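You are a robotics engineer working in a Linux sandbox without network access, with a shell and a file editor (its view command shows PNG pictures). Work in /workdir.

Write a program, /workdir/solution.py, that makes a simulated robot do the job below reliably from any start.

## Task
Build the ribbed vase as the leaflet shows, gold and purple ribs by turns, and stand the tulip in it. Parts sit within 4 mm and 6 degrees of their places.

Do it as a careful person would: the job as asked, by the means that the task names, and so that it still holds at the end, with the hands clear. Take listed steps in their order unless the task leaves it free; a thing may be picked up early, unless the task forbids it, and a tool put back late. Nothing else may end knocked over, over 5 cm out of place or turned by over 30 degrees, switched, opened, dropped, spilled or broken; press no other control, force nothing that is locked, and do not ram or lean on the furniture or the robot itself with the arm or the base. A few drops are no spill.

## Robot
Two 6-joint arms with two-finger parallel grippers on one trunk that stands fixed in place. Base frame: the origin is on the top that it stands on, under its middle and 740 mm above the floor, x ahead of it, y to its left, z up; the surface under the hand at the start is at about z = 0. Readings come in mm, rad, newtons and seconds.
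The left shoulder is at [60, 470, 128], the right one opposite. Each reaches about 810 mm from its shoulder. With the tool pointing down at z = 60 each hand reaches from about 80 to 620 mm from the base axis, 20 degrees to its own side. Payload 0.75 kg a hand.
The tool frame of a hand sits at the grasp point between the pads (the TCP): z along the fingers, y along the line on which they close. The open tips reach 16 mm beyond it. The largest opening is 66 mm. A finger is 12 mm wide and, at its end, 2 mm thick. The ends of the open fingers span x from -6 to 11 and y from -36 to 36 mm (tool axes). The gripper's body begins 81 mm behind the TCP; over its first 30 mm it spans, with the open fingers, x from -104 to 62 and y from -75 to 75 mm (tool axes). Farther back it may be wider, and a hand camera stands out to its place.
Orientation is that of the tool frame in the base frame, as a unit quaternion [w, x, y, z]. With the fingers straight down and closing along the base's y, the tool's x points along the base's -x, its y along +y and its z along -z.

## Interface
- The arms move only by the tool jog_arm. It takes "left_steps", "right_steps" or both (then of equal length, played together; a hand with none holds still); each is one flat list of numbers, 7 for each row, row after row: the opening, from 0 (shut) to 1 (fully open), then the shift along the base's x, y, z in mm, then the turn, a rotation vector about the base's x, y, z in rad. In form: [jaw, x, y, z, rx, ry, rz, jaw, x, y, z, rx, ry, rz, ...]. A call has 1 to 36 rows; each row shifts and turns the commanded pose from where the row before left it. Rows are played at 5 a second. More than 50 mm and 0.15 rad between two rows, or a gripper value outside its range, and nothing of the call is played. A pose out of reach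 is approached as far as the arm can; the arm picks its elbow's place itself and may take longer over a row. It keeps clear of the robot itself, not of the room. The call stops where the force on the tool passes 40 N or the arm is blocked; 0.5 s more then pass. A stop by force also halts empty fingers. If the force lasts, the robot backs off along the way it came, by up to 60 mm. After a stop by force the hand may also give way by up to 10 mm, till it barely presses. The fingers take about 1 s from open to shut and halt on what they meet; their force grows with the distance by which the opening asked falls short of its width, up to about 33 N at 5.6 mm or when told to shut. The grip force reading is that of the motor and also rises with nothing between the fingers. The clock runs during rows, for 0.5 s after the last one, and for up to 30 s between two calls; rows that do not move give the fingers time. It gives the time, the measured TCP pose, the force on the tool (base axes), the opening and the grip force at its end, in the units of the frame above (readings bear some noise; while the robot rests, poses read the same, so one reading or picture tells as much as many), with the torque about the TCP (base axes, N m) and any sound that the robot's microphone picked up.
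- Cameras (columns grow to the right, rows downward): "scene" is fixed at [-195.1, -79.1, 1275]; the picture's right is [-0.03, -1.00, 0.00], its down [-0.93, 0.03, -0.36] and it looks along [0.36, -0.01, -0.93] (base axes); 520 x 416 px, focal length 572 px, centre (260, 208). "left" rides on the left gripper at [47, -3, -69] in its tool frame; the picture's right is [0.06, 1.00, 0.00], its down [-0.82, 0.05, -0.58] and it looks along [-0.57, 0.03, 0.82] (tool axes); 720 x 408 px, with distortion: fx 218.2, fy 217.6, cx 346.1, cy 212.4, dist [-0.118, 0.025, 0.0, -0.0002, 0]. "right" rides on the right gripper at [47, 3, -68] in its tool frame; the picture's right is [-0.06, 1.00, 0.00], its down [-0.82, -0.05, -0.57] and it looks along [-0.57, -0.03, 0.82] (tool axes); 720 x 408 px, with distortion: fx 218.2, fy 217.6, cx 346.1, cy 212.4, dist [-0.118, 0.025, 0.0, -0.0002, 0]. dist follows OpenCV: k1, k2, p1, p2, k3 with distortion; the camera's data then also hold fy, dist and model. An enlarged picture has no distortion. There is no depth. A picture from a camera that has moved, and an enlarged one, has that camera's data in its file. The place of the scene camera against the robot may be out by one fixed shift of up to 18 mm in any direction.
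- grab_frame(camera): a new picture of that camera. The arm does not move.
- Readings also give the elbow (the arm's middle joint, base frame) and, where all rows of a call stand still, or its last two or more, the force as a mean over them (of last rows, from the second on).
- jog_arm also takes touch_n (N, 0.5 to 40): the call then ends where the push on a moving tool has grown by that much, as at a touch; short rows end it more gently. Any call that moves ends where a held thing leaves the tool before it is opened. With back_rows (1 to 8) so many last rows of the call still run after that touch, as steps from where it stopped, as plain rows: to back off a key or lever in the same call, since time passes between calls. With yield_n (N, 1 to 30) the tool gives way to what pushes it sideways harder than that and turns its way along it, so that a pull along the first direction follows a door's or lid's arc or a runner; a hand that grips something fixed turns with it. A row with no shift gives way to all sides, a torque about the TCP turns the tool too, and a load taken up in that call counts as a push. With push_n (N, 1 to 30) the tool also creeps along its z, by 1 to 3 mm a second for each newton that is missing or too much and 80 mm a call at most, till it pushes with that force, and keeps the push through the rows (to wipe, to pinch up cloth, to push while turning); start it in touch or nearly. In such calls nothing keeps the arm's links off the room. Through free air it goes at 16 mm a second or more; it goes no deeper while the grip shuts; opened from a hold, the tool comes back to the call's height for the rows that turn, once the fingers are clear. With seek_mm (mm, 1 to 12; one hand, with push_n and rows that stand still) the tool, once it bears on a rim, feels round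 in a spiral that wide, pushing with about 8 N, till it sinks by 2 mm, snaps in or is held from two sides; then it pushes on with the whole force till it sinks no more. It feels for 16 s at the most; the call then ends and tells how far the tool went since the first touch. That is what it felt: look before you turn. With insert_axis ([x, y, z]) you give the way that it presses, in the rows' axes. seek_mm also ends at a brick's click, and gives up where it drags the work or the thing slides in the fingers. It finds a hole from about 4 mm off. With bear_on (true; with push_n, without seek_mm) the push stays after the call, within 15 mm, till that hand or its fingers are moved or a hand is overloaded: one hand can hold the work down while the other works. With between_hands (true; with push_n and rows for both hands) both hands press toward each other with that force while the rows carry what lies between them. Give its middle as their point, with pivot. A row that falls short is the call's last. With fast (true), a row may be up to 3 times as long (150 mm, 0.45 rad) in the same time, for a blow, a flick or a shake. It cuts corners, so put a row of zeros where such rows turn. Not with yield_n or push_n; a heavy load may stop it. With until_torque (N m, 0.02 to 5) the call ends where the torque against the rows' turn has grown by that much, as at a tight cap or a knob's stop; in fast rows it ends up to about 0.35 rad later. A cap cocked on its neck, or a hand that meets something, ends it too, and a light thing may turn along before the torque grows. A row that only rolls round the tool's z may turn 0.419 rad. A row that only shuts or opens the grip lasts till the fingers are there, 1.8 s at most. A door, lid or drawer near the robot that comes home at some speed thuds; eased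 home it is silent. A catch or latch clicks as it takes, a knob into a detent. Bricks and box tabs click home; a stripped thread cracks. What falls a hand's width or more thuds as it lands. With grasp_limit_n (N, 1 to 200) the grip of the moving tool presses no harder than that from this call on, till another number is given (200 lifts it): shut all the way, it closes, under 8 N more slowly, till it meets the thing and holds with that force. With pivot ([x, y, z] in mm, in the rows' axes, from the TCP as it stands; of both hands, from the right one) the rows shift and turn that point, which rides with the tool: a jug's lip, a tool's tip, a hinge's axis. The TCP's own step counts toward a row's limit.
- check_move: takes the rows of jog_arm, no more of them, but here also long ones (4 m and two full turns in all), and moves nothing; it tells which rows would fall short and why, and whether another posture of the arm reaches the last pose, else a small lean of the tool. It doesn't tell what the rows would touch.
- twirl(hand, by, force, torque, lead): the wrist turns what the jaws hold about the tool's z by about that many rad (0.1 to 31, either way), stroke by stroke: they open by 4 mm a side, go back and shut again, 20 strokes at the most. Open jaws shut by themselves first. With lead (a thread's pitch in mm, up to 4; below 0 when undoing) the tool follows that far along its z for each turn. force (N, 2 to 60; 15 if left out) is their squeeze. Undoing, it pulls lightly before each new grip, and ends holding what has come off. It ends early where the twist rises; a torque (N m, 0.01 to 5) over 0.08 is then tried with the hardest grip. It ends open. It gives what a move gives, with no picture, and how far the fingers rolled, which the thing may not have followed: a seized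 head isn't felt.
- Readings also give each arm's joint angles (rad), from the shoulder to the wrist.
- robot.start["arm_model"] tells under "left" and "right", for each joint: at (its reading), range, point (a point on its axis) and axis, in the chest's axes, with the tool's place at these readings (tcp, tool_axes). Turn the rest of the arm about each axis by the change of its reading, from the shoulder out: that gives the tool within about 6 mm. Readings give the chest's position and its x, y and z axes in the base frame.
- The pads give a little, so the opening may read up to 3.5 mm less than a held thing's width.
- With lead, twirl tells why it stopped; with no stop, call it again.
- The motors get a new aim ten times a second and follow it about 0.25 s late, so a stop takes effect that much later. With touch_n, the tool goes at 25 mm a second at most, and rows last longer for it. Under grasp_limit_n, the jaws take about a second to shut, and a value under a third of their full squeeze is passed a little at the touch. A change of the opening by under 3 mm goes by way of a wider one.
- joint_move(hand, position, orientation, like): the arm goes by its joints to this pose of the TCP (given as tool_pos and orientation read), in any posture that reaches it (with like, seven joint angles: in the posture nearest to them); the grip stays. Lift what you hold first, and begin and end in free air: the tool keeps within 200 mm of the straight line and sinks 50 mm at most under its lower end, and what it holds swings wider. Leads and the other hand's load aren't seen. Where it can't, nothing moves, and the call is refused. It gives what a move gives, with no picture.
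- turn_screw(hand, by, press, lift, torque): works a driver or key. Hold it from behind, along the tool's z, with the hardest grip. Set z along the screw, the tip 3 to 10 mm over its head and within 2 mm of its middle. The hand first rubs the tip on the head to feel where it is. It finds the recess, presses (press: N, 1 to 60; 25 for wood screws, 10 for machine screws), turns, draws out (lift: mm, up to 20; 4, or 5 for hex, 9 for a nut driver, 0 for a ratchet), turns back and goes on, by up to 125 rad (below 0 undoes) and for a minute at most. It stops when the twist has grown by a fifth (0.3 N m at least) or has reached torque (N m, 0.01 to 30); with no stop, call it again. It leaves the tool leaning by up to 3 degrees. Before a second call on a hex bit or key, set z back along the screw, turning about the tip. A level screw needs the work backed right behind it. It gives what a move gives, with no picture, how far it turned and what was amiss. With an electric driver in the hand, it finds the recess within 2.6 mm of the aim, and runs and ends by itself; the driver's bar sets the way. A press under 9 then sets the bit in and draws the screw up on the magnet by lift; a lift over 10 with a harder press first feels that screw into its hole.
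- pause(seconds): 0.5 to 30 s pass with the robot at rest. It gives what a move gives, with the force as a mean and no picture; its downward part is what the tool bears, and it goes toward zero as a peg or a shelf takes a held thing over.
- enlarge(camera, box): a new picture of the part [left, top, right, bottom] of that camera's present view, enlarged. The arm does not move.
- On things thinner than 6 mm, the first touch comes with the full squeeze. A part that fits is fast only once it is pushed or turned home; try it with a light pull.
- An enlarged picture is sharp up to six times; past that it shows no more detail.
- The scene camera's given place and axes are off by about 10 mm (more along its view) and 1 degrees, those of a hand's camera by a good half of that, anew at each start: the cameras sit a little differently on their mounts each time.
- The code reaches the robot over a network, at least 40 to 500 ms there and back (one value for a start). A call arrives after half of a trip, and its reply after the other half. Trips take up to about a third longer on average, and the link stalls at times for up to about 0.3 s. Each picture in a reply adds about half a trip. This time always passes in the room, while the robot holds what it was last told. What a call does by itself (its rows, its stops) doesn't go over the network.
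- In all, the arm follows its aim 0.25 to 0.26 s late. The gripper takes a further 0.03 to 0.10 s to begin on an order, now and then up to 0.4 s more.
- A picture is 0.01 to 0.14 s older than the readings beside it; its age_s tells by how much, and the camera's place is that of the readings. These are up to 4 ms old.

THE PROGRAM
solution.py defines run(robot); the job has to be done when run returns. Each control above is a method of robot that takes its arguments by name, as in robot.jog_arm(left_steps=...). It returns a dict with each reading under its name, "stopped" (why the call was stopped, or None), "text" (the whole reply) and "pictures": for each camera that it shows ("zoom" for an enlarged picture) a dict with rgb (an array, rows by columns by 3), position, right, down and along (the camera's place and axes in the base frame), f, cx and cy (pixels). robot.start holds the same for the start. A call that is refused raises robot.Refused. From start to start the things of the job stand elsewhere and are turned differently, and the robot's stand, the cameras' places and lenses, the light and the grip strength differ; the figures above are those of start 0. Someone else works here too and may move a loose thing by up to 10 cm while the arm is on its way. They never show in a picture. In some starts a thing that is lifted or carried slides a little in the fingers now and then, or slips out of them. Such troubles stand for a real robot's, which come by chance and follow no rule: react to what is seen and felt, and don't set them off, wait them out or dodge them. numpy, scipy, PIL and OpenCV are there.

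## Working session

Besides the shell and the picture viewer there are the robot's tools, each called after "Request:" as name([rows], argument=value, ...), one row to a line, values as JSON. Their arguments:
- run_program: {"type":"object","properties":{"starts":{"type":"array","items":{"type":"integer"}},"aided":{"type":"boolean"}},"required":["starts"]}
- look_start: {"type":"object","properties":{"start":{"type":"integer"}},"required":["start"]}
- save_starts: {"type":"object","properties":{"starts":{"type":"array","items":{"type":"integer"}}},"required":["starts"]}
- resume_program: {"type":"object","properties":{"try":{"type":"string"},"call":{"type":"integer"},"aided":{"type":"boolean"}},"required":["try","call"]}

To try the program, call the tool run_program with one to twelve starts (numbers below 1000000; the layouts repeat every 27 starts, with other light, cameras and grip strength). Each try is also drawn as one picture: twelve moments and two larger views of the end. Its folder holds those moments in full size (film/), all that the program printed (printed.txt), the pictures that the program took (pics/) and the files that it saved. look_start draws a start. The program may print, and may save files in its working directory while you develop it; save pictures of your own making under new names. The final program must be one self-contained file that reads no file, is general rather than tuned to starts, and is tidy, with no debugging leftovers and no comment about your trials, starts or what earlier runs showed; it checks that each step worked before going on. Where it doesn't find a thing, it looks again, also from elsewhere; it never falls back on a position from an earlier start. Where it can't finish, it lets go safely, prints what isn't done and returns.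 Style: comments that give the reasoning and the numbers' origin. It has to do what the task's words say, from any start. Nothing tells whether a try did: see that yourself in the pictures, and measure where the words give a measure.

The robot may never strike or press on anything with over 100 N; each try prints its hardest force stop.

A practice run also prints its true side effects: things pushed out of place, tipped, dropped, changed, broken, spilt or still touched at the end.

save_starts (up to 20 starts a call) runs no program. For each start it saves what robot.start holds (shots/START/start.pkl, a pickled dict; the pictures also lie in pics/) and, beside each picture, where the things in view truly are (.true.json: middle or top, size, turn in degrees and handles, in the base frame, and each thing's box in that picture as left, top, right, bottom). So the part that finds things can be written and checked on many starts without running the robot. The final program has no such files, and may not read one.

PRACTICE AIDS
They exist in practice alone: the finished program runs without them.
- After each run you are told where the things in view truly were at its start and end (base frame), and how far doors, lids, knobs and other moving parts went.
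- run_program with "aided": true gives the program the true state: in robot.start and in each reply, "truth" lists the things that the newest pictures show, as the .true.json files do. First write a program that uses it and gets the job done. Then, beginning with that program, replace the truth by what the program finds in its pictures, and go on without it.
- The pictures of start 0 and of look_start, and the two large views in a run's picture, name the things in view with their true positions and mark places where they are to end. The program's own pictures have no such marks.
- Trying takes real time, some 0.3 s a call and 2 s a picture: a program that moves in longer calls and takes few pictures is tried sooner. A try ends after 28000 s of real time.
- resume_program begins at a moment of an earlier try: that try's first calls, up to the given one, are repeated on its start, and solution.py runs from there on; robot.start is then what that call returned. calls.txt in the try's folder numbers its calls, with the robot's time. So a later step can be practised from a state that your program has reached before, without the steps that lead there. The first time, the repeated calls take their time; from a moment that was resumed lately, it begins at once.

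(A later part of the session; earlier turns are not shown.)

```bash
cd /workdir; cat > /tmp/a.py <<'E'
import pickle, json, numpy as np, cv2
for i in range(40):
    t={}
    for c in ('left','right','scene'):
        for th in json.load(open(f'shots/{i}/pics/000_{c}.true.json'))['things']: t[th['name']]=th
    s=pickle.load(open(f'shots/{i}/start.pkl','rb'))
    p=s['pictures']['scene']
    f=lambda n:(t[n]['centre'],t[n]['yaw'],t[n]['tilt']) if n in t else None
    print(i,'foot',f('marble vase foot'),'col',f('gold vase collar'),'tul',f('red glitter tulip'),'lf',f('vase leaflet'),'\n     cam',p['position'],p['f'],p['rgb'].shape,s['left_tool_pos'],s['right_tool_pos'], s['pictures']['left']['f'], s['pictures']['left']['rgb'].shape, s['chest position'])
ims=[cv2.imread(f'shots/{i}/pics/000_scene.png') for i in range(40)]
for k in range(4):
    rows=[np.hstack(ims[k*9+r*3:k*9+r*3+3]) for r in range(3)]
    cv2.imwrite(f'/tmp/m{k}.png',np.vstack(rows))
E
python3 /tmp/a.py
cat > solution.py <<'E'
import numpy as np
def run(robot):
    r=robot.grab_frame(camera='scene')
    print(r['text'])
    print(r.keys())
    for box in ([190,5,300,93],[280,15,390,103],[185,75,295,163],[270,90,380,178],[190,0,390,160],[100,130,230,234],[190,170,290,250],[260,170,380,266],[170,130,340,266]):
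        r=robot.enlarge(camera='scene',box=box)
        print(r['text'], {k:(v if k!='rgb' else v.shape) for k,v in r['pictures']['zoom'].items()})
E
```

```text
0 foot ([265.0, -100.0, 19.0], -90.0, 0) col ([264.0, -407.0, 15.0], -161.0, 0) tul ([368.0, -134.0, 18.0], -50.0, 86) lf ([560.0, -100.0, 133.0], -90.0, 0) 
     cam [-195.1  -79.1 1275. ] 571.5 (416, 520, 3) [331.0, 127.8, 224.6] [317.7, -156.8, 224.8] 218.2 (408, 720, 3) [0.0, -0.1, 128.0]
1 foot ([315.0, -50.0, 19.0], -90.0, 0) col ([431.0, -309.0, 15.0], 87.0, 0) tul ([378.0, -214.0, 19.0], -179.0, 86) lf ([594.0, 33.0, 133.0], -91.0, 0) 
     cam [ 65.4 -93.1 973.8] 528.9 (416, 520, 3) [341.6, 241.7, 225.6] [345.8, -76.7, 223.0] 218.2 (408, 720, 3) [-0.1, 0.1, 128.1]
2 foot ([215.0, -50.0, 19.0], -90.0, 0) col ([96.0, -304.0, 14.0], -170.0, 15) tul ([358.0, -171.0, 19.0], -9.0, 86) lf ([510.0, -50.0, 133.0], -90.0, 0) 
     cam [ 27.7  11.9 965.6] 472.6 (416, 520, 3) [292.7, 200.1, 302.2] [280.8, -71.7, 252.7] 218.2 (408, 720, 3) [0.1, -0.1, 127.9]
3 foot None col ([335.0, 75.0, 15.0], 8.0, 0) tul ([338.0, -101.0, 19.0], 179.0, 86) lf None 
     cam [ -42.4 -112.2 1057. ] 437.5 (416, 520, 3) [338.0, 368.3, 260.1] [395.8, -469.5, 204.9] 218.2 (408, 720, 3) [0.1, 0.1, 128.0]
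4 foot ([265.0, -100.0, 19.0], -90.0, 0) col ([233.0, -441.0, 11.0], -82.0, 9) tul ([378.0, -140.0, 18.0], -39.0, 86) lf ([564.0, -89.0, 133.0], -91.0, 0) 
     cam [-103.6 -220.2 1320.4] 571.5 (416, 520, 3) [332.5, 123.0, 223.8] [321.4, -149.2, 256.3] 218.2 (408, 720, 3) [0.2, -0.1, 128.1]
5 foot ([215.0, -100.0, 19.0], -90.0, 0) col ([308.0, -406.0, 15.0], 153.0, 0) tul ([369.0, -134.0, 15.0], 16.0, 89) lf ([510.0, -100.0, 133.0], -90.0, 0) 
     cam [-132.  -191.5  945.9] 571.5 (416, 520, 3) [323.6, 145.1, 267.2] [326.8, -136.2, 224.6] 218.2 (408, 720, 3) [-0.1, -0.0, 128.0]
6 foot ([265.0, -100.0, 19.0], -90.0, 0) col ([376.0, -402.0, 15.0], 38.0, 0) tul ([368.0, -175.0, 16.0], 118.0, 88) lf ([560.0, -100.0, 133.0], -90.0, 0) 
     cam [ 34.5  22.4 966.3] 448.6 (416, 520, 3) [326.2, 138.8, 224.4] [335.1, -115.2, 224.0] 218.2 (408, 720, 3) [-0.1, -0.0, 128.0]
7 foot ([265.0, -100.0, 19.0], -90.0, 0) col ([407.0, -381.0, 15.0], 152.0, 0) tul ([328.0, -221.0, 19.0], 147.0, 86) lf ([551.0, -110.0, 133.0], -88.0, 0) 
     cam [-118.4 -202.7 1313.8] 571.5 (416, 520, 3) [315.5, 160.9, 224.8] [318.8, -154.4, 225.3] 218.2 (408, 720, 3) [-0.1, 0.0, 128.0]
8 foot ([215.0, -50.0, 19.0], -90.0, 0) col ([292.0, -357.0, 15.0], -92.0, 0) tul ([361.0, -118.0, 15.0], -157.0, 89) lf ([506.0, -54.0, 133.0], -89.0, 0) 
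     cam [ 17.9  23.7 972.2] 503.6 (416, 520, 3) [275.2, 223.5, 331.6] [349.6, -57.6, 223.2] 218.2 (408, 720, 3) [-0.1, 0.2, 128.1]
9 foot ([215.0, -100.0, 19.0], -90.0, 0) col ([341.0, -347.0, 15.0], 126.0, 0) tul ([375.0, -208.0, 15.0], 165.0, 89) lf ([510.0, -100.0, 133.0], -90.0, 0) 
     cam [-113.1  -25.5  956.3] 571.5 (416, 520, 3) [357.3, 217.9, 225.3] [331.2, -124.7, 257.3] 218.2 (408, 720, 3) [0.0, 0.1, 127.9]
10 foot ([265.0, -100.0, 19.0], -90.0, 0) col ([317.0, -400.0, 15.0], 23.0, 0) tul ([388.0, -129.0, 19.0], 26.0, 86) lf ([560.0, -100.0, 133.0], -90.0, 0) 
     cam [  49.1 -115.8  982.8] 534.1 (416, 520, 3) [334.7, 116.6, 224.1] [339.1, -101.8, 224.0] 218.2 (408, 720, 3) [0.1, 0.1, 127.9]
11 foot ([215.0, -50.0, 19.0], -90.0, 0) col ([349.0, -273.0, 15.0], -172.0, 0) tul ([367.0, -123.0, 15.0], -158.0, 89) lf ([510.0, -50.0, 133.0], -90.0, 0) 
     cam [-61.4 137.  919.6] 510.0 (416, 520, 3) [363.3, 207.3, 224.9] [341.1, -95.4, 223.9] 218.2 (408, 720, 3) [0.1, 0.1, 128.0]
12 foot ([265.0, -100.0, 19.0], -90.0, 0) col ([415.0, -411.0, 13.0], -129.0, 14) tul ([371.0, -140.0, 19.0], -32.0, 86) lf ([560.0, -100.0, 133.0], -90.0, 0) 
     cam [ -248.  -1627.3   518.3] 571.5 (416, 520, 3) [332.1, 124.4, 224.6] [325.0, -139.6, 224.3] 218.2 (408, 720, 3) [0.0, -0.0, 128.1]
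13 foot ([215.0, -50.0, 19.0], -90.0, 0) col ([371.0, -331.0, 15.0], -15.0, 0) tul ([362.0, -211.0, 16.0], -15.0, 84) lf ([510.0, -50.0, 133.0], -90.0, 0) 
     cam [-61.  136.1 939.9] 482.3 (416, 520, 3) [370.5, 194.0, 224.1] [343.0, -88.6, 224.0] 218.2 (408, 720, 3) [-0.0, -0.0, 127.9]
14 foot ([265.0, -100.0, 19.0], -90.0, 0) col ([348.0, -409.0, 15.0], -89.0, 0) tul ([319.0, -210.0, 28.0], 121.0, 92) lf ([553.0, -135.0, 133.0], -89.0, 0) 
     cam [  27.5 -105.8  972.9] 557.8 (416, 520, 3) [331.4, 126.2, 224.3] [335.7, -112.9, 223.8] 218.2 (408, 720, 3) [-0.0, -0.0, 128.1]
15 foot ([215.0, -50.0, 19.0], -90.0, 0) col ([220.0, -389.0, 11.0], -57.0, 10) tul ([366.0, -198.0, 15.0], 23.0, 89) lf ([510.0, -50.0, 133.0], -90.0, 0) 
     cam [-78.2  -4.1 960. ] 533.9 (416, 520, 3) [345.4, 236.9, 225.6] [333.4, -119.0, 267.6] 218.2 (408, 720, 3) [0.2, -0.1, 128.1]
16 foot ([215.0, -100.0, 19.0], -90.0, 0) col ([226.0, -472.0, 7.0], -140.0, 0) tul ([333.0, -158.0, 18.0], -43.0, 85) lf ([517.0, -84.0, 133.0], -90.0, 0) 
     cam [ -97.5 -209.6  982.9] 571.5 (416, 520, 3) [328.1, 134.8, 267.2] [338.8, -103.9, 224.3] 218.2 (408, 720, 3) [-0.1, -0.1, 127.9]
17 foot ([265.0, -100.0, 19.0], -90.0, 0) col ([209.0, -429.0, 13.0], 95.0, 12) tul ([407.0, -130.0, 19.0], 7.0, 86) lf ([555.0, -81.0, 133.0], -89.0, 0) 
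     cam [-239.3  375.7  599.3] 571.5 (416, 520, 3) [335.9, 113.1, 224.3] [327.4, -135.0, 270.1] 218.2 (408, 720, 3) [0.0, -0.1, 127.9]
18 foot ([315.0, -50.0, 19.0], -90.0, 0) col ([259.0, -356.0, 15.0], 153.0, 0) tul ([378.0, -171.0, 19.0], -36.0, 86) lf ([596.0, -166.0, 133.0], -91.0, 0) 
     cam [ 48.1  92.6 950.3] 428.5 (416, 520, 3) [300.9, 187.7, 255.4] [284.7, -55.0, 248.2] 218.2 (408, 720, 3) [0.0, 0.1, 128.0]
19 foot ([265.0, -100.0, 19.0], -90.0, 0) col ([140.0, -247.0, 13.0], -118.0, 12) tul ([373.0, -139.0, 18.0], -53.0, 85) lf ([560.0, -100.0, 133.0], -90.0, 0) 
     cam [ 34.8 -61.4 938.4] 534.7 (416, 520, 3) [309.2, 172.7, 277.9] [328.2, -132.6, 224.6] 218.2 (408, 720, 3) [-0.1, 0.1, 128.0]
20 foot ([265.0, -100.0, 19.0], -90.0, 0) col ([351.0, -392.0, 15.0], 70.0, 0) tul ([400.0, -202.0, 19.0], -174.0, 86) lf ([560.0, -100.0, 133.0], -90.0, 0) 
     cam [ -31.4 -133.2  954. ] 528.8 (416, 520, 3) [307.6, 176.3, 249.9] [266.4, -113.9, 279.2] 218.2 (408, 720, 3) [-0.0, 0.0, 127.9]
21 foot ([215.0, -100.0, 19.0], -90.0, 0) col ([253.0, -226.0, 15.0], 176.0, 0) tul ([370.0, -173.0, 19.0], -176.0, 86) lf ([510.0, -100.0, 133.0], -90.0, 0) 
     cam [-40.1  15.2 931.6] 507.7 (416, 520, 3) [328.1, 133.7, 224.5] [338.4, -105.1, 259.6] 218.2 (408, 720, 3) [-0.2, -0.1, 128.1]
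22 foot ([265.0, -100.0, 19.0], -90.0, 0) col ([245.0, -399.0, 15.0], -6.0, 0) tul ([422.0, -146.0, 19.0], -179.0, 86) lf ([559.0, -90.0, 133.0], -92.0, 0) 
     cam [-91.8 -84.2 924.6] 571.5 (416, 520, 3) [301.5, 186.3, 302.2] [342.3, -91.7, 223.8] 218.2 (408, 720, 3) [0.0, -0.0, 128.1]
23 foot ([215.0, -50.0, 19.0], -90.0, 0) col ([290.0, -303.0, 15.0], -61.0, 0) tul ([339.0, -159.0, 19.0], 0.0, 86) lf ([505.0, -42.0, 133.0], -88.0, 0) 
     cam [-84.2 -61.1 935.4] 569.9 (416, 520, 3) [305.0, 180.2, 286.1] [344.8, -81.6, 224.5] 218.2 (408, 720, 3) [-0.1, -0.1, 128.1]
24 foot ([215.0, -50.0, 19.0], -90.0, 0) col ([277.0, -381.0, 12.0], -98.0, 12) tul ([342.0, -100.0, 15.0], 38.0, 89) lf ([510.0, -50.0, 133.0], -90.0, 0) 
     cam [-278.1  414.6  635.1] 571.5 (416, 520, 3) [294.8, 196.9, 290.2] [280.9, -72.7, 253.1] 218.2 (408, 720, 3) [-0.1, 0.1, 128.0]
25 foot ([215.0, -50.0, 19.0], -90.0, 0) col ([272.0, -256.0, 15.0], 16.0, 0) tul ([397.0, -154.0, 11.0], 179.0, 86) lf ([514.0, -49.0, 133.0], -91.0, 0) 
     cam [-220.1  505.8  630.9] 571.5 (416, 520, 3) [327.9, 260.5, 284.9] [286.5, -46.6, 223.4] 218.2 (408, 720, 3) [0.1, 0.1, 128.0]
26 foot ([265.0, -100.0, 19.0], -90.0, 0) col ([435.0, -402.0, 12.0], 49.0, 12) tul ([378.0, -185.0, 18.0], -49.0, 85) lf ([560.0, -100.0, 133.0], -90.0, 0) 
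     cam [-318.3  397.   508.6] 571.5 (416, 520, 3) [337.4, 109.2, 260.8] [335.9, -112.4, 223.8] 218.2 (408, 720, 3) [0.0, 0.1, 128.1]
27 foot ([265.0, -100.0, 19.0], -90.0, 0) col ([264.0, -407.0, 15.0], -161.0, 0) tul ([368.0, -134.0, 18.0], -50.0, 86) lf ([560.0, -100.0, 133.0], -90.0, 0) 
     cam [ 38.8  22.7 960.3] 448.2 (416, 520, 3) [310.6, 171.2, 247.7] [331.5, -123.8, 224.1] 218.2 (408, 720, 3) [-0.2, 0.2, 127.9]
28 foot ([315.0, -50.0, 19.0], -90.0, 0) col ([431.0, -309.0, 15.0], 87.0, 0) tul ([378.0, -214.0, 19.0], -179.0, 86) lf ([594.0, 33.0, 133.0], -91.0, 0) 
     cam [ 45.4 -14.9 957.5] 571.5 (416, 520, 3) [282.2, 214.9, 290.9] [348.5, -63.6, 222.9] 218.2 (408, 720, 3) [0.1, 0.2, 128.0]
29 foot ([215.0, -50.0, 19.0], -90.0, 0) col ([96.0, -304.0, 14.0], -170.0, 15) tul ([358.0, -171.0, 19.0], -9.0, 86) lf ([510.0, -50.0, 133.0], -90.0, 0) 
     cam [ -54.8 -229.   927.5] 468.6 (416, 520, 3) [361.2, 211.4, 225.0] [339.6, -100.9, 224.1] 218.2 (408, 720, 3) [0.0, 0.0, 128.1]
30 foot None col ([335.0, 75.0, 15.0], 8.0, 0) tul ([338.0, -101.0, 19.0], 179.0, 86) lf None 
     cam [-104.1  464.4  890.4] 495.8 (416, 520, 3) [339.4, 392.3, 332.3] [395.7, -469.1, 205.1] 218.2 (408, 720, 3) [-0.1, 0.0, 128.0]
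31 foot ([265.0, -100.0, 19.0], -90.0, 0) col ([233.0, -441.0, 11.0], -82.0, 9) tul ([378.0, -140.0, 18.0], -39.0, 86) lf ([564.0, -88.0, 133.0], -91.0, 0) 
     cam [ 48.7 -94.1 990. ] 568.1 (416, 520, 3) [314.2, 164.4, 281.7] [316.3, -159.8, 249.2] 218.2 (408, 720, 3) [-0.0, 0.0, 128.1]
32 foot ([215.0, -100.0, 19.0], -90.0, 0) col ([308.0, -406.0, 15.0], 153.0, 0) tul ([369.0, -134.0, 15.0], 16.0, 89) lf ([510.0, -100.0, 133.0], -90.0, 0) 
     cam [-88.4 -73.2 957.7] 571.5 (416, 520, 3) [314.6, 163.3, 252.8] [336.2, -110.7, 259.7] 218.2 (408, 720, 3) [-0.0, -0.0, 128.1]
33 foot ([265.0, -100.0, 19.0], -90.0, 0) col ([376.0, -402.0, 15.0], 38.0, 0) tul ([368.0, -175.0, 16.0], 118.0, 88) lf ([560.0, -100.0, 133.0], -90.0, 0) 
     cam [-230.1 -132.5 1266.7] 571.5 (416, 520, 3) [308.0, 176.4, 272.9] [323.3, -146.0, 260.3] 218.2 (408, 720, 3) [-0.1, 0.0, 128.2]
34 foot ([265.0, -100.0, 19.0], -90.0, 0) col ([407.0, -381.0, 15.0], 152.0, 0) tul ([328.0, -221.0, 19.0], 147.0, 86) lf ([551.0, -110.0, 133.0], -88.0, 0) 
     cam [-159.  -246.  1313.1] 571.5 (416, 520, 3) [361.9, 210.1, 224.7] [326.3, -138.2, 225.3] 218.2 (408, 720, 3) [-0.1, -0.2, 127.9]
35 foot ([215.0, -50.0, 19.0], -90.0, 0) col ([292.0, -357.0, 15.0], -92.0, 0) tul ([361.0, -118.0, 15.0], -157.0, 89) lf ([506.0, -54.0, 133.0], -89.0, 0) 
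     cam [ -350.  -1058.3  1300.1] 571.5 (416, 520, 3) [297.5, 193.6, 296.4] [338.5, -104.5, 224.4] 218.2 (408, 720, 3) [-0.2, -0.0, 127.8]
36 foot ([215.0, -100.0, 19.0], -90.0, 0) col ([341.0, -347.0, 15.0], 126.0, 0) tul ([375.0, -208.0, 15.0], 165.0, 89) lf ([510.0, -100.0, 133.0], -90.0, 0) 
     cam [-197.5  381.5  720.8] 571.5 (416, 520, 3) [302.8, 184.1, 268.4] [340.8, -95.8, 249.1] 218.2 (408, 720, 3) [0.0, 0.0, 128.0]
37 foot ([265.0, -100.0, 19.0], -90.0, 0) col ([317.0, -400.0, 15.0], 23.0, 0) tul ([388.0, -129.0, 19.0], 26.0, 86) lf ([560.0, -100.0, 133.0], -90.0, 0) 
     cam [  44.3 -254.3  974.7] 533.0 (416, 520, 3) [325.5, 141.1, 224.4] [321.5, -148.4, 224.4] 218.2 (408, 720, 3) [0.3, -0.0, 128.0]
38 foot ([215.0, -50.0, 19.0], -90.0, 0) col ([349.0, -273.0, 15.0], -172.0, 0) tul ([367.0, -123.0, 15.0], -158.0, 89) lf ([510.0, -50.0, 133.0], -90.0, 0) 
     cam [-170.   490.1  736.9] 560.2 (416, 520, 3) [362.1, 286.2, 245.8] [285.9, -48.9, 251.3] 218.2 (408, 720, 3) [0.0, 0.1, 128.1]
39 foot ([265.0, -100.0, 19.0], -90.0, 0) col ([415.0, -411.0, 13.0], -129.0, 14) tul ([371.0, -140.0, 19.0], -32.0, 86) lf ([560.0, -100.0, 133.0], -90.0, 0) 
     cam [-115.1  161.3 1287.5] 571.5 (416, 520, 3) [315.4, 162.4, 224.9] [325.4, -139.0, 224.5] 218.2 (408, 720, 3) [0.2, 0.0, 127.9]
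```

Request:
run_program(starts=[3], aided=true)

```text
start 3: the program ran to its end; ended at 2 s after 10 calls; force stops 0; side effects: none; picture: runs/003_start3/film.png
truly, at the start (base frame, mm): gold vase rib middle [180.0, 135.0, 84.0], turned -180.0 degrees; purple vase rib middle [180.0, -135.0, 84.0], turned -180.0 degrees; gold vase rib middle [190.0, 190.0, 84.0], turned 0.0 degrees; purple vase rib middle [190.0, -190.0, 84.0], turned 0.0 degrees; gold vase rib middle [180.0, 245.0, 84.0], turned -180.0 degrees; purple vase rib middle [180.0, -245.0, 84.0], turned -180.0 degrees; teal vase tube middle [315.0, 150.0, 87.0], turned -90.0 degrees; gold vase collar middle [335.0, 75.0, 15.0], turned 8.0 degrees; red glitter tulip middle [338.0, -101.0, 19.0], turned 179.0 degrees
truly, at the end (base frame, mm): gold vase rib middle [180.0, 135.0, 84.0], turned -180.0 degrees; purple vase rib middle [180.0, -135.0, 84.0], turned -180.0 degrees; gold vase rib middle [190.0, 190.0, 84.0], turned 0.0 degrees; purple vase rib middle [190.0, -190.0, 84.0], turned 0.0 degrees; gold vase rib middle [180.0, 245.0, 84.0], turned -180.0 degrees; purple vase rib middle [180.0, -245.0, 84.0], turned -180.0 degrees; teal vase tube middle [315.0, 150.0, 87.0], turned -90.0 degrees; gold vase collar middle [335.0, 75.0, 15.0], turned 8.0 degrees; red glitter tulip middle [338.0, -101.0, 19.0], turned 179.0 degrees
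, 'f': 2068.2, 'cx': 330.9, 'cy': 959.6, 'age_s': 0.132, 'rgb': (416, 520, 3)}
4.73 times; it has an f, cx and cy of its own {'position': array([ -42.4, -112.2, 1057. ]), 'right': array([ 0.2314, -0.9729,  0.    ]), 'down': array([-0.9297, -0.2211, -0.2946]), 'along': array([ 0.2866,  0.0682, -0.9556]), 'f': 2068.2, 'cx': -94.5, 'cy': 912.4, 'age_s': 0.128, 'rgb': (416, 520, 3)}
4.73 times; it has an f, cx and cy of its own {'position': array([ -42.4, -112.2, 1057. ]), 'right': array([ 0.2314, -0.9729,  0.    ]), 'down': array([-0.9297, -0.2211, -0.2946]), 'along': array([ 0.2866,  0.0682, -0.9556]), 'f': 2068.2, 'cx': 354.5, 'cy': 628.7, 'age_s': 0.124, 'rgb': (416, 520, 3)}
4.73 times; it has an f, cx and cy of its own {'position': array([ -42.4, -112.2, 1057. ]), 'right': array([ 0.2314, -0.9729,  0.    ]), 'down': array([-0.9297, -0.2211, -0.2946]), 'along': array([ 0.2866,  0.0682, -0.9556]), 'f': 2068.2, 'cx': -47.3, 'cy': 557.8, 'age_s': 0.121, 'rgb': (416, 520, 3)}
2.60 times; it has an f, cx and cy of its own {'position': array([ -42.4, -112.2, 1057. ]), 'right': array([ 0.2314, -0.9729,  0.    ]), 'down': array([-0.9297, -0.2211, -0.2946]), 'along': array([ 0.2866,  0.0682, -0.9556]), 'f': 1137.5, 'cx': 182.0, 'cy': 540.8, 'age_s': 0.11, 'rgb': (416, 520, 3)}
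4.00 times; it has an f, cx and cy of its own {'position': array([ -42.4, -112.2, 1057. ]), 'right': array([ 0.2314, -0.9729,  0.    ]), 'down': array([-0.9297, -0.2211, -0.2946]), 'along': array([ 0.2866,  0.0682, -0.9556]), 'f': 1750.0, 'cx': 640.0, 'cy': 312.0, 'age_s': 0.116, 'rgb': (416, 520, 3)}
5.20 times; it has an f, cx and cy of its own {'position': array([ -42.4, -112.2, 1057. ]), 'right': array([ 0.2314, -0.9729,  0.    ]), 'down': array([-0.9297, -0.2211, -0.2946]), 'along': array([ 0.2866,  0.0682, -0.9556]), 'f': 2275.0, 'cx': 364.0, 'cy': 197.6, 'age_s': 0.113, 'rgb': (416, 520, 3)}
4.33 times; it has an f, cx and cy of its own {'position': array([ -42.4, -112.2, 1057. ]), 'right': array([ 0.2314, -0.9729,  0.    ]), 'down': array([-0.9297, -0.2211, -0.2946]), 'along': array([ 0.2866,  0.0682, -0.9556]), 'f': 1895.8, 'cx': 0.0, 'cy': 164.7, 'age_s': 0.109, 'rgb': (416, 520, 3)}
3.06 times; it has an f, cx and cy of its own {'position': array([ -42.4, -112.2, 1057. ]), 'right': array([ 0.2314, -0.9729,  0.    ]), 'down': array([-0.9297, -0.2211, -0.2946]), 'along': array([ 0.2866,  0.0682, -0.9556]), 'f': 1338.2, 'cx': 275.3, 'cy': 238.6, 'age_s': 0.105, 'rgb': (416, 520, 3)}
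```

```bash
cd /workdir; ls -R runs/003_start3; cat runs/003_start3/calls.txt; head -c 2500 runs/003_start3/printed.txt; python3 - <<'E'
import cv2,glob,numpy as np
f=sorted(glob.glob('runs/003_start3/pics/*zoom.png'))
ims=[cv2.imread(x) for x in f]
cv2.imwrite('/tmp/a.png',cv2.resize(np.vstack([np.hstack(ims[0:2]),np.hstack(ims[2:4])]),None,fx=1.5,fy=1.5,interpolation=cv2.INTER_CUBIC))
cv2.imwrite('/tmp/b.png',cv2.resize(np.vstack([np.hstack(ims[5:7]),np.hstack(ims[7:9])]),None,fx=1.5,fy=1.5,interpolation=cv2.INTER_CUBIC))
E
```

```text
runs/003_start3:
calls.txt
film
film.png
pics
printed.txt
solution.py

runs/003_start3/film:
00_0s.png
01_0s.png
02_0s.png
03_0s.png
04_0s.png
05_0s.png
06_0s.png
07_0s.png
08_0s.png
09_2s.png
10_2s.png
11_2s.png

runs/003_start3/pics:
000_left.json
000_left.png
000_right.json
000_right.png
000_scene.json
000_scene.png
001_scene.json
001_scene.png
002_zoom.json
002_zoom.png
003_zoom.json
003_zoom.png
004_zoom.json
004_zoom.png
005_zoom.json
005_zoom.png
006_zoom.json
006_zoom.png
007_zoom.json
007_zoom.png
008_zoom.json
008_zoom.png
009_zoom.json
009_zoom.png
010_zoom.json
010_zoom.png
1 0.1 s grab_frame
2 0.2 s enlarge
3 0.3 s enlarge
4 0.5 s enlarge
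5 0.6 s enlarge
6 0.9 s enlarge
7 1.0 s enlarge
8 1.2 s enlarge
9 1.3 s enlarge
10 1.4 s enlarge
taken
dict_keys(['stopped', 'text', 'taken', 'truth', 'pictures'])
4.73 times; it has an f, cx and cy of its own {'position': array([ -42.4, -112.2, 1057. ]), 'right': array([ 0.2314, -0.9729,  0.    ]), 'down': array([-0.9297, -0.2211, -0.2946]), 'along': array([ 0.2866,  0.0682, -0.9556]), 'f': 2068.2, 'cx': 330.9, 'cy': 959.6, 'age_s': 0.132, 'rgb': (416, 520, 3)}
4.73 times; it has an f, cx and cy of its own {'position': array([ -42.4, -112.2, 1057. ]), 'right': array([ 0.2314, -0.9729,  0.    ]), 'down': array([-0.9297, -0.2211, -0.2946]), 'along': array([ 0.2866,  0.0682, -0.9556]), 'f': 2068.2, 'cx': -94.5, 'cy': 912.4, 'age_s': 0.128, 'rgb': (416, 520, 3)}
4.73 times; it has an f, cx and cy of its own {'position': array([ -42.4, -112.2, 1057. ]), 'right': array([ 0.2314, -0.9729,  0.    ]), 'down': array([-0.9297, -0.2211, -0.2946]), 'along': array([ 0.2866,  0.0682, -0.9556]), 'f': 2068.2, 'cx': 354.5, 'cy': 628.7, 'age_s': 0.124, 'rgb': (416, 520, 3)}
4.73 times; it has an f, cx and cy of its own {'position': array([ -42.4, -112.2, 1057. ]), 'right': array([ 0.2314, -0.9729,  0.    ]), 'down': array([-0.9297, -0.2211, -0.2946]), 'along': array([ 0.2866,  0.0682, -0.9556]), 'f': 2068.2, 'cx': -47.3, 'cy': 557.8, 'age_s': 0.121, 'rgb': (416, 520, 3)}
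2.60 times; it has an f, cx and cy of its own {'position': array([ -42.4, -112.2, 1057. ]), 'right': array([ 0.2314, -0.9729,  0.    ]), 'down': array([-0.9297, -0.2211, -0.2946]), 'along': array([ 0.2866,  0.0682, -0.9556]), 'f': 1137.5, 'cx': 182.0, 'cy': 540.8, 'age_s': 0.11, 'rgb': (416, 520, 3)}
4.00 times; it has an f, cx and cy of its own {'position': array([ -42.4, -112.2, 1057. ]), 'right': array([ 0.2314, -0.9729,  0.    ]), 'down': array([-0.9297, -0.2211, -0.2946]), 'along': array([ 0.2866,  0.0682, -0.9556]), 'f': 1750.0, 'cx': 640.0, 'cy': 312.0, 'age_s': 0.116, 'rgb': (416, 520, 3)}
5.20 times; it has an f, cx and cy of its own {'position': array([ -42.4, -112.2, 1057. ]), 'right': array([ 0.2314, -0.9729,  0.    ]), 'down': array([-0.9297, -0.2211, -0.2946]), 'along': array([ 0.2866,  0.0682, -0.9556]), 'f': 2275.0, 'cx': 364.0, 'cy': 197.6, 'age_s': 0.113, 'rgb': (416, 520, 3)}
4.33 times; it has an f, cx and cy of its own {'position': array([ -42.4, -112.2, 1057. ]), 'right': array([ 0.2314, -0.9729,  0.    ]), 'down': array([-0.9297, -0.2211, -0.2946]), 'along': array([ 0.2866,  0.0682, -0.9556]), 'f': 1895.8, 'cx': 0.0, 'cy': 164.7, 'age_s': 0.109, 'rgb': (416, 520, 3)}
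3.06 times; 
```

View /tmp/a.png

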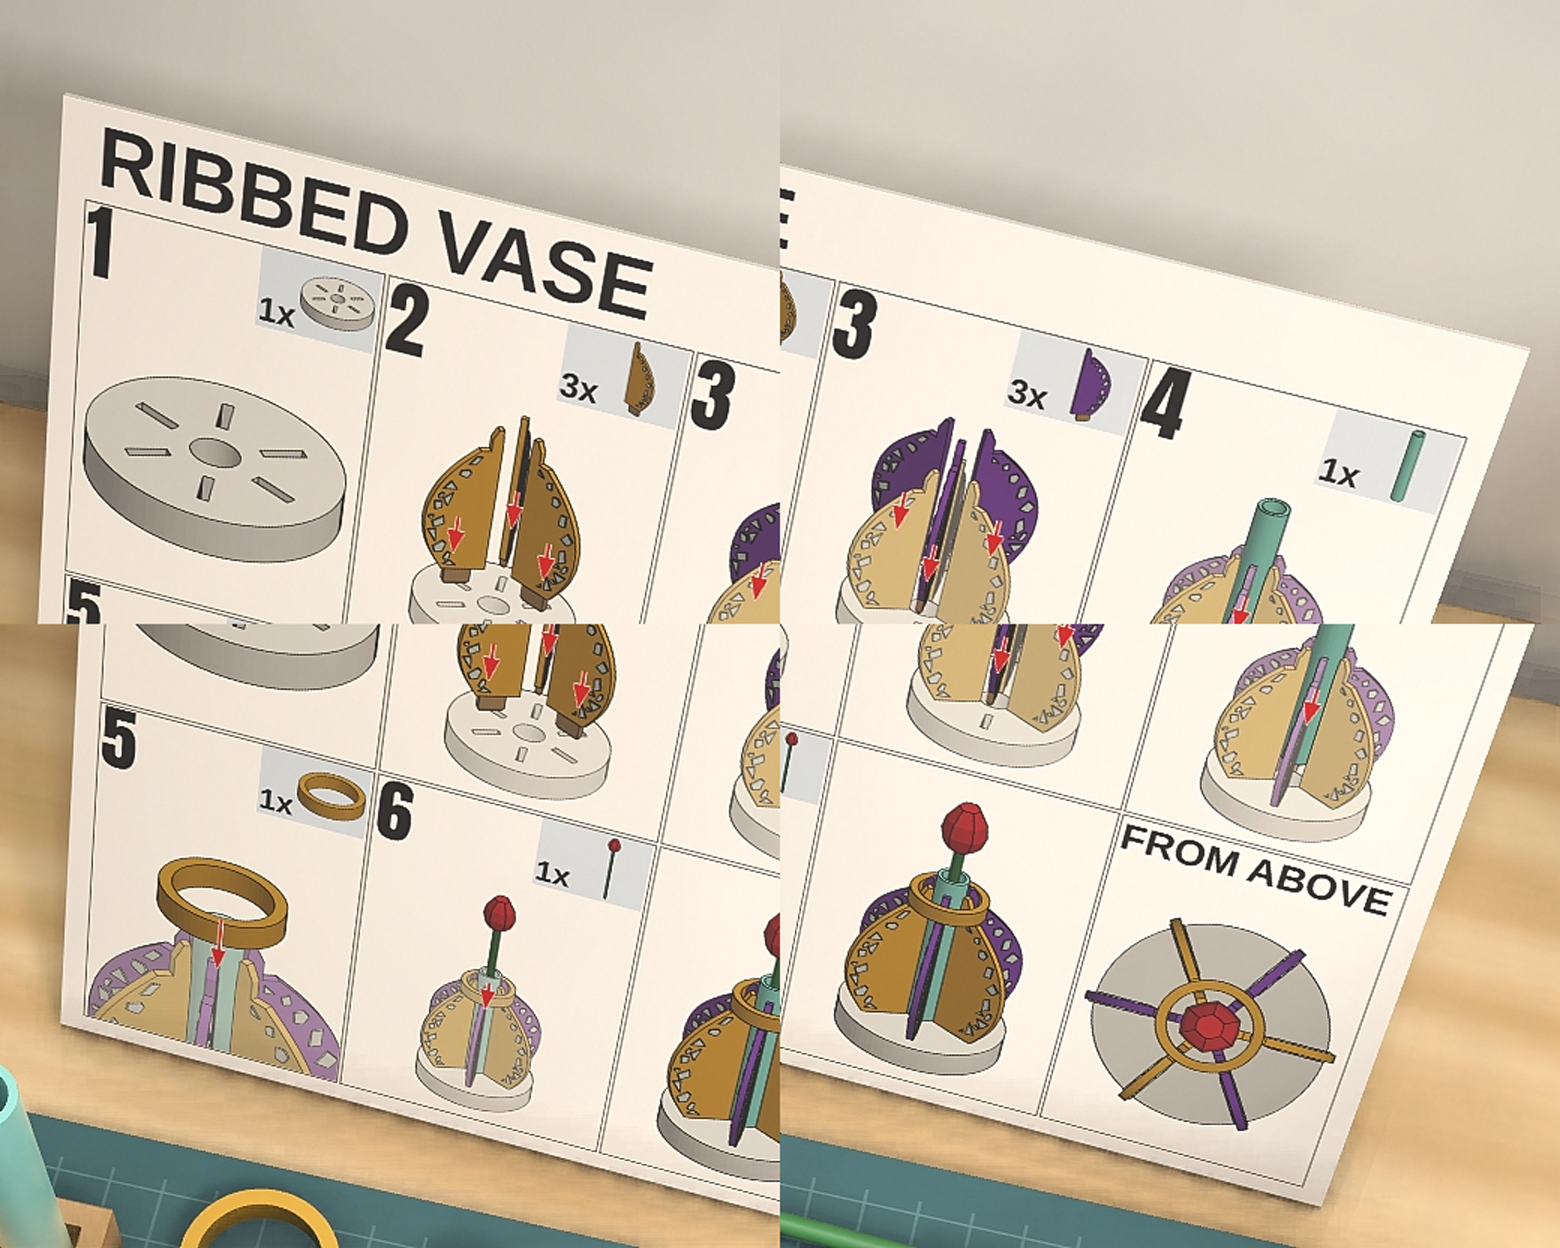

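View /tmp/b.png

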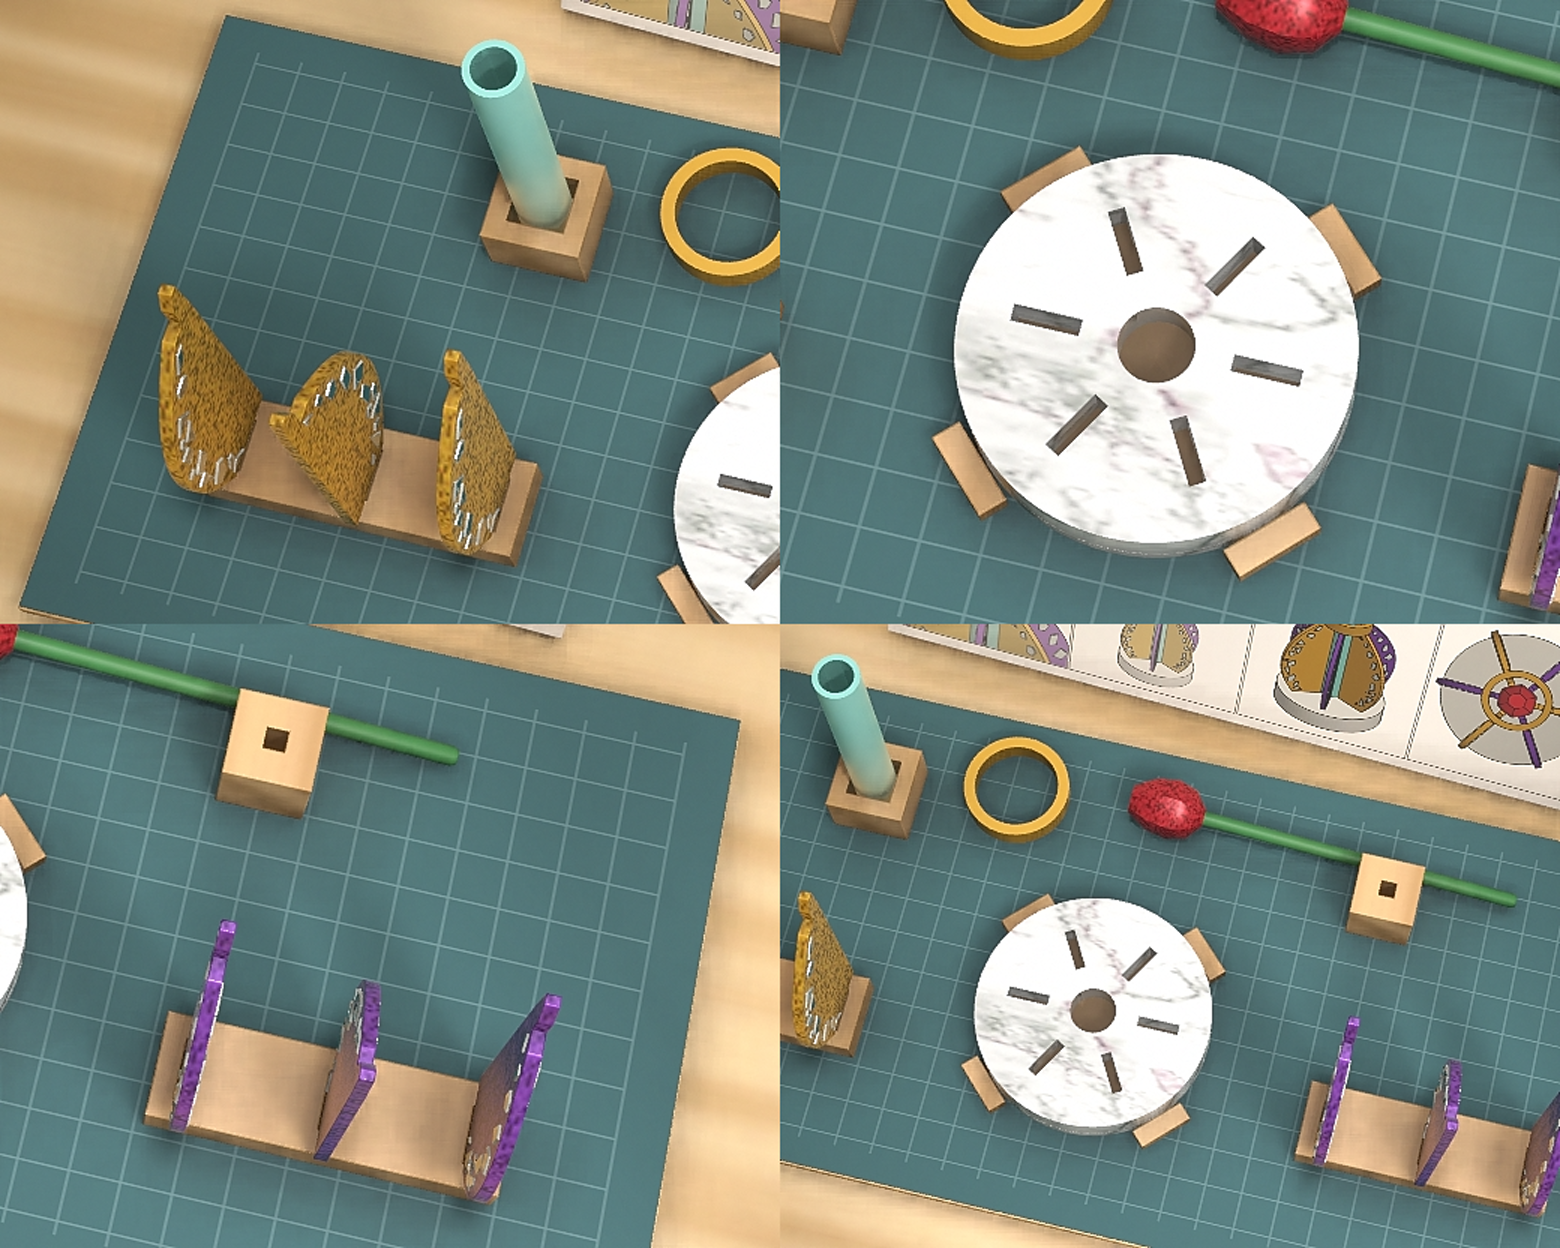

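Request:
look_start(start=3)

```text
time_s: 0.0
left_tool_pos: [338.0, 368.3, 260.1]
left_orientation: [-0.004, 0.001, 1.0, 0.002]
left_wrist_force: [-0.4, -0.1, -0.8]
left_torque: [-0.02, -0.01, 0.02]
left_finger_gap: 66.0
left_finger_force: 0.0
left_joint angles: [0.351, -0.199, 0.0, 1.682, 0.0, 1.667, 0.349]
left_elbow: [60.8, 471.7, 435.5]
right_tool_pos: [395.8, -469.5, 204.9]
right_orientation: [-0.004, -0.002, 1.0, 0.001]
right_wrist_force: [-0.6, -0.3, 0.0]
right_torque: [-0.02, -0.02, -0.04]
right_finger_gap: 66.1
right_finger_force: 0.1
right_joint angles: [0.002, -0.068, 0.0, 1.728, 0.002, 1.491, -0.003]
right_elbow: [98.4, -468.0, 431.0]
chest position: [0.1, 0.1, 128.0]
chest axes: [[1.0, 0.0, 0.0], [0.0, 1.0, 0.0], [0.0, 0.0, 1.0]]
pictures: runs/004_start3/pics/000_scene.png, runs/004_start3/pics/000_right.png, runs/004_start3/pics/000_left.png
```

```bash
cd /workdir; python3 - <<'E'
import cv2,glob,numpy as np
a=cv2.imread('runs/004_start3/pics/000_scene.png')
cv2.imwrite('/tmp/a.png',cv2.resize(a,None,fx=2,fy=2,interpolation=cv2.INTER_CUBIC))
E
cat shots/3/pics/000_scene.true.json; cat runs/003_start3/pics/008_zoom.json
```

```text
{"time_s": 0.0, "things": [{"name": "gold vase rib", "centre": [180.0, 135.0, 84.0], "size": [55.0, 7.0, 146.0], "yaw": -180.0, "tilt": 0, "foot_top_z": [11.0, 157.0], "box": [173, 188, 186, 222]}, {"name": "purple vase rib", "centre": [180.0, -135.0, 84.0], "size": [55.0, 7.0, 146.0], "yaw": -180.0, "tilt": 0, "foot_top_z": [11.0, 157.0], "box": [286, 215, 296, 248]}, {"name": "gold vase rib", "centre": [190.0, 190.0, 84.0], "size": [55.0, 7.0, 146.0], "yaw": 0.0, "tilt": 0, "foot_top_z": [11.0, 157.0], "box": [145, 189, 164, 218]}, {"name": "purple vase rib", "centre": [190.0, -190.0, 84.0], "size": [55.0, 7.0, 146.0],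 "yaw": 0.0, "tilt": 0, "foot_top_z": [11.0, 157.0], "box": [308, 225, 319, 253]}, {"name": "gold vase rib", "centre": [180.0, 245.0, 84.0], "size": [55.0, 7.0, 146.0], "yaw": -180.0, "tilt": 0, "foot_top_z": [11.0, 157.0], "box": [126, 177, 144, 212]}, {"name": "purple vase rib", "centre": [180.0, -245.0, 84.0], "size": [55.0, 7.0, 146.0], "yaw": -180.0, "tilt": 0, "foot_top_z": [11.0, 157.0], "box": [331, 227, 346, 259]}, {"name": "teal vase tube", "centre": [315.0, 150.0, 87.0], "size": [24.0, 24.0, 158.0], "yaw": -90.0, "tilt": 0, "foot_top_z": [8.0, 166.0], "box": [177, 137, 195, 169]}, {"name": "gold vase collar", "centre": [335.0, 75.0, 15.0], "size": [59.0, 59.0, 13.0], "yaw": 8.0, "tilt": 0, "foot_top_z": [8.0, 21.0], "box": [210, 155, 233, 178]}, {"name": "red glitter tulip", "centre": [338.0, -101.0, 19.0], "size": [34.0, 34.0, 222.0], "yaw": 179.0, "tilt": 86, "foot_top_z": [-5.0, 44.0], "box": [246, 164, 331, 192]}]}{"position": [-42.4, -112.2, 1057.0], "right": [0.2314, -0.9729, 0.0], "down": [-0.9297, -0.2211, -0.2946], "along": [0.2866, 0.0682, -0.9556], "f": 2275.0, "cx": 364.0, "cy": 197.6, "age_s": 0.113}
```

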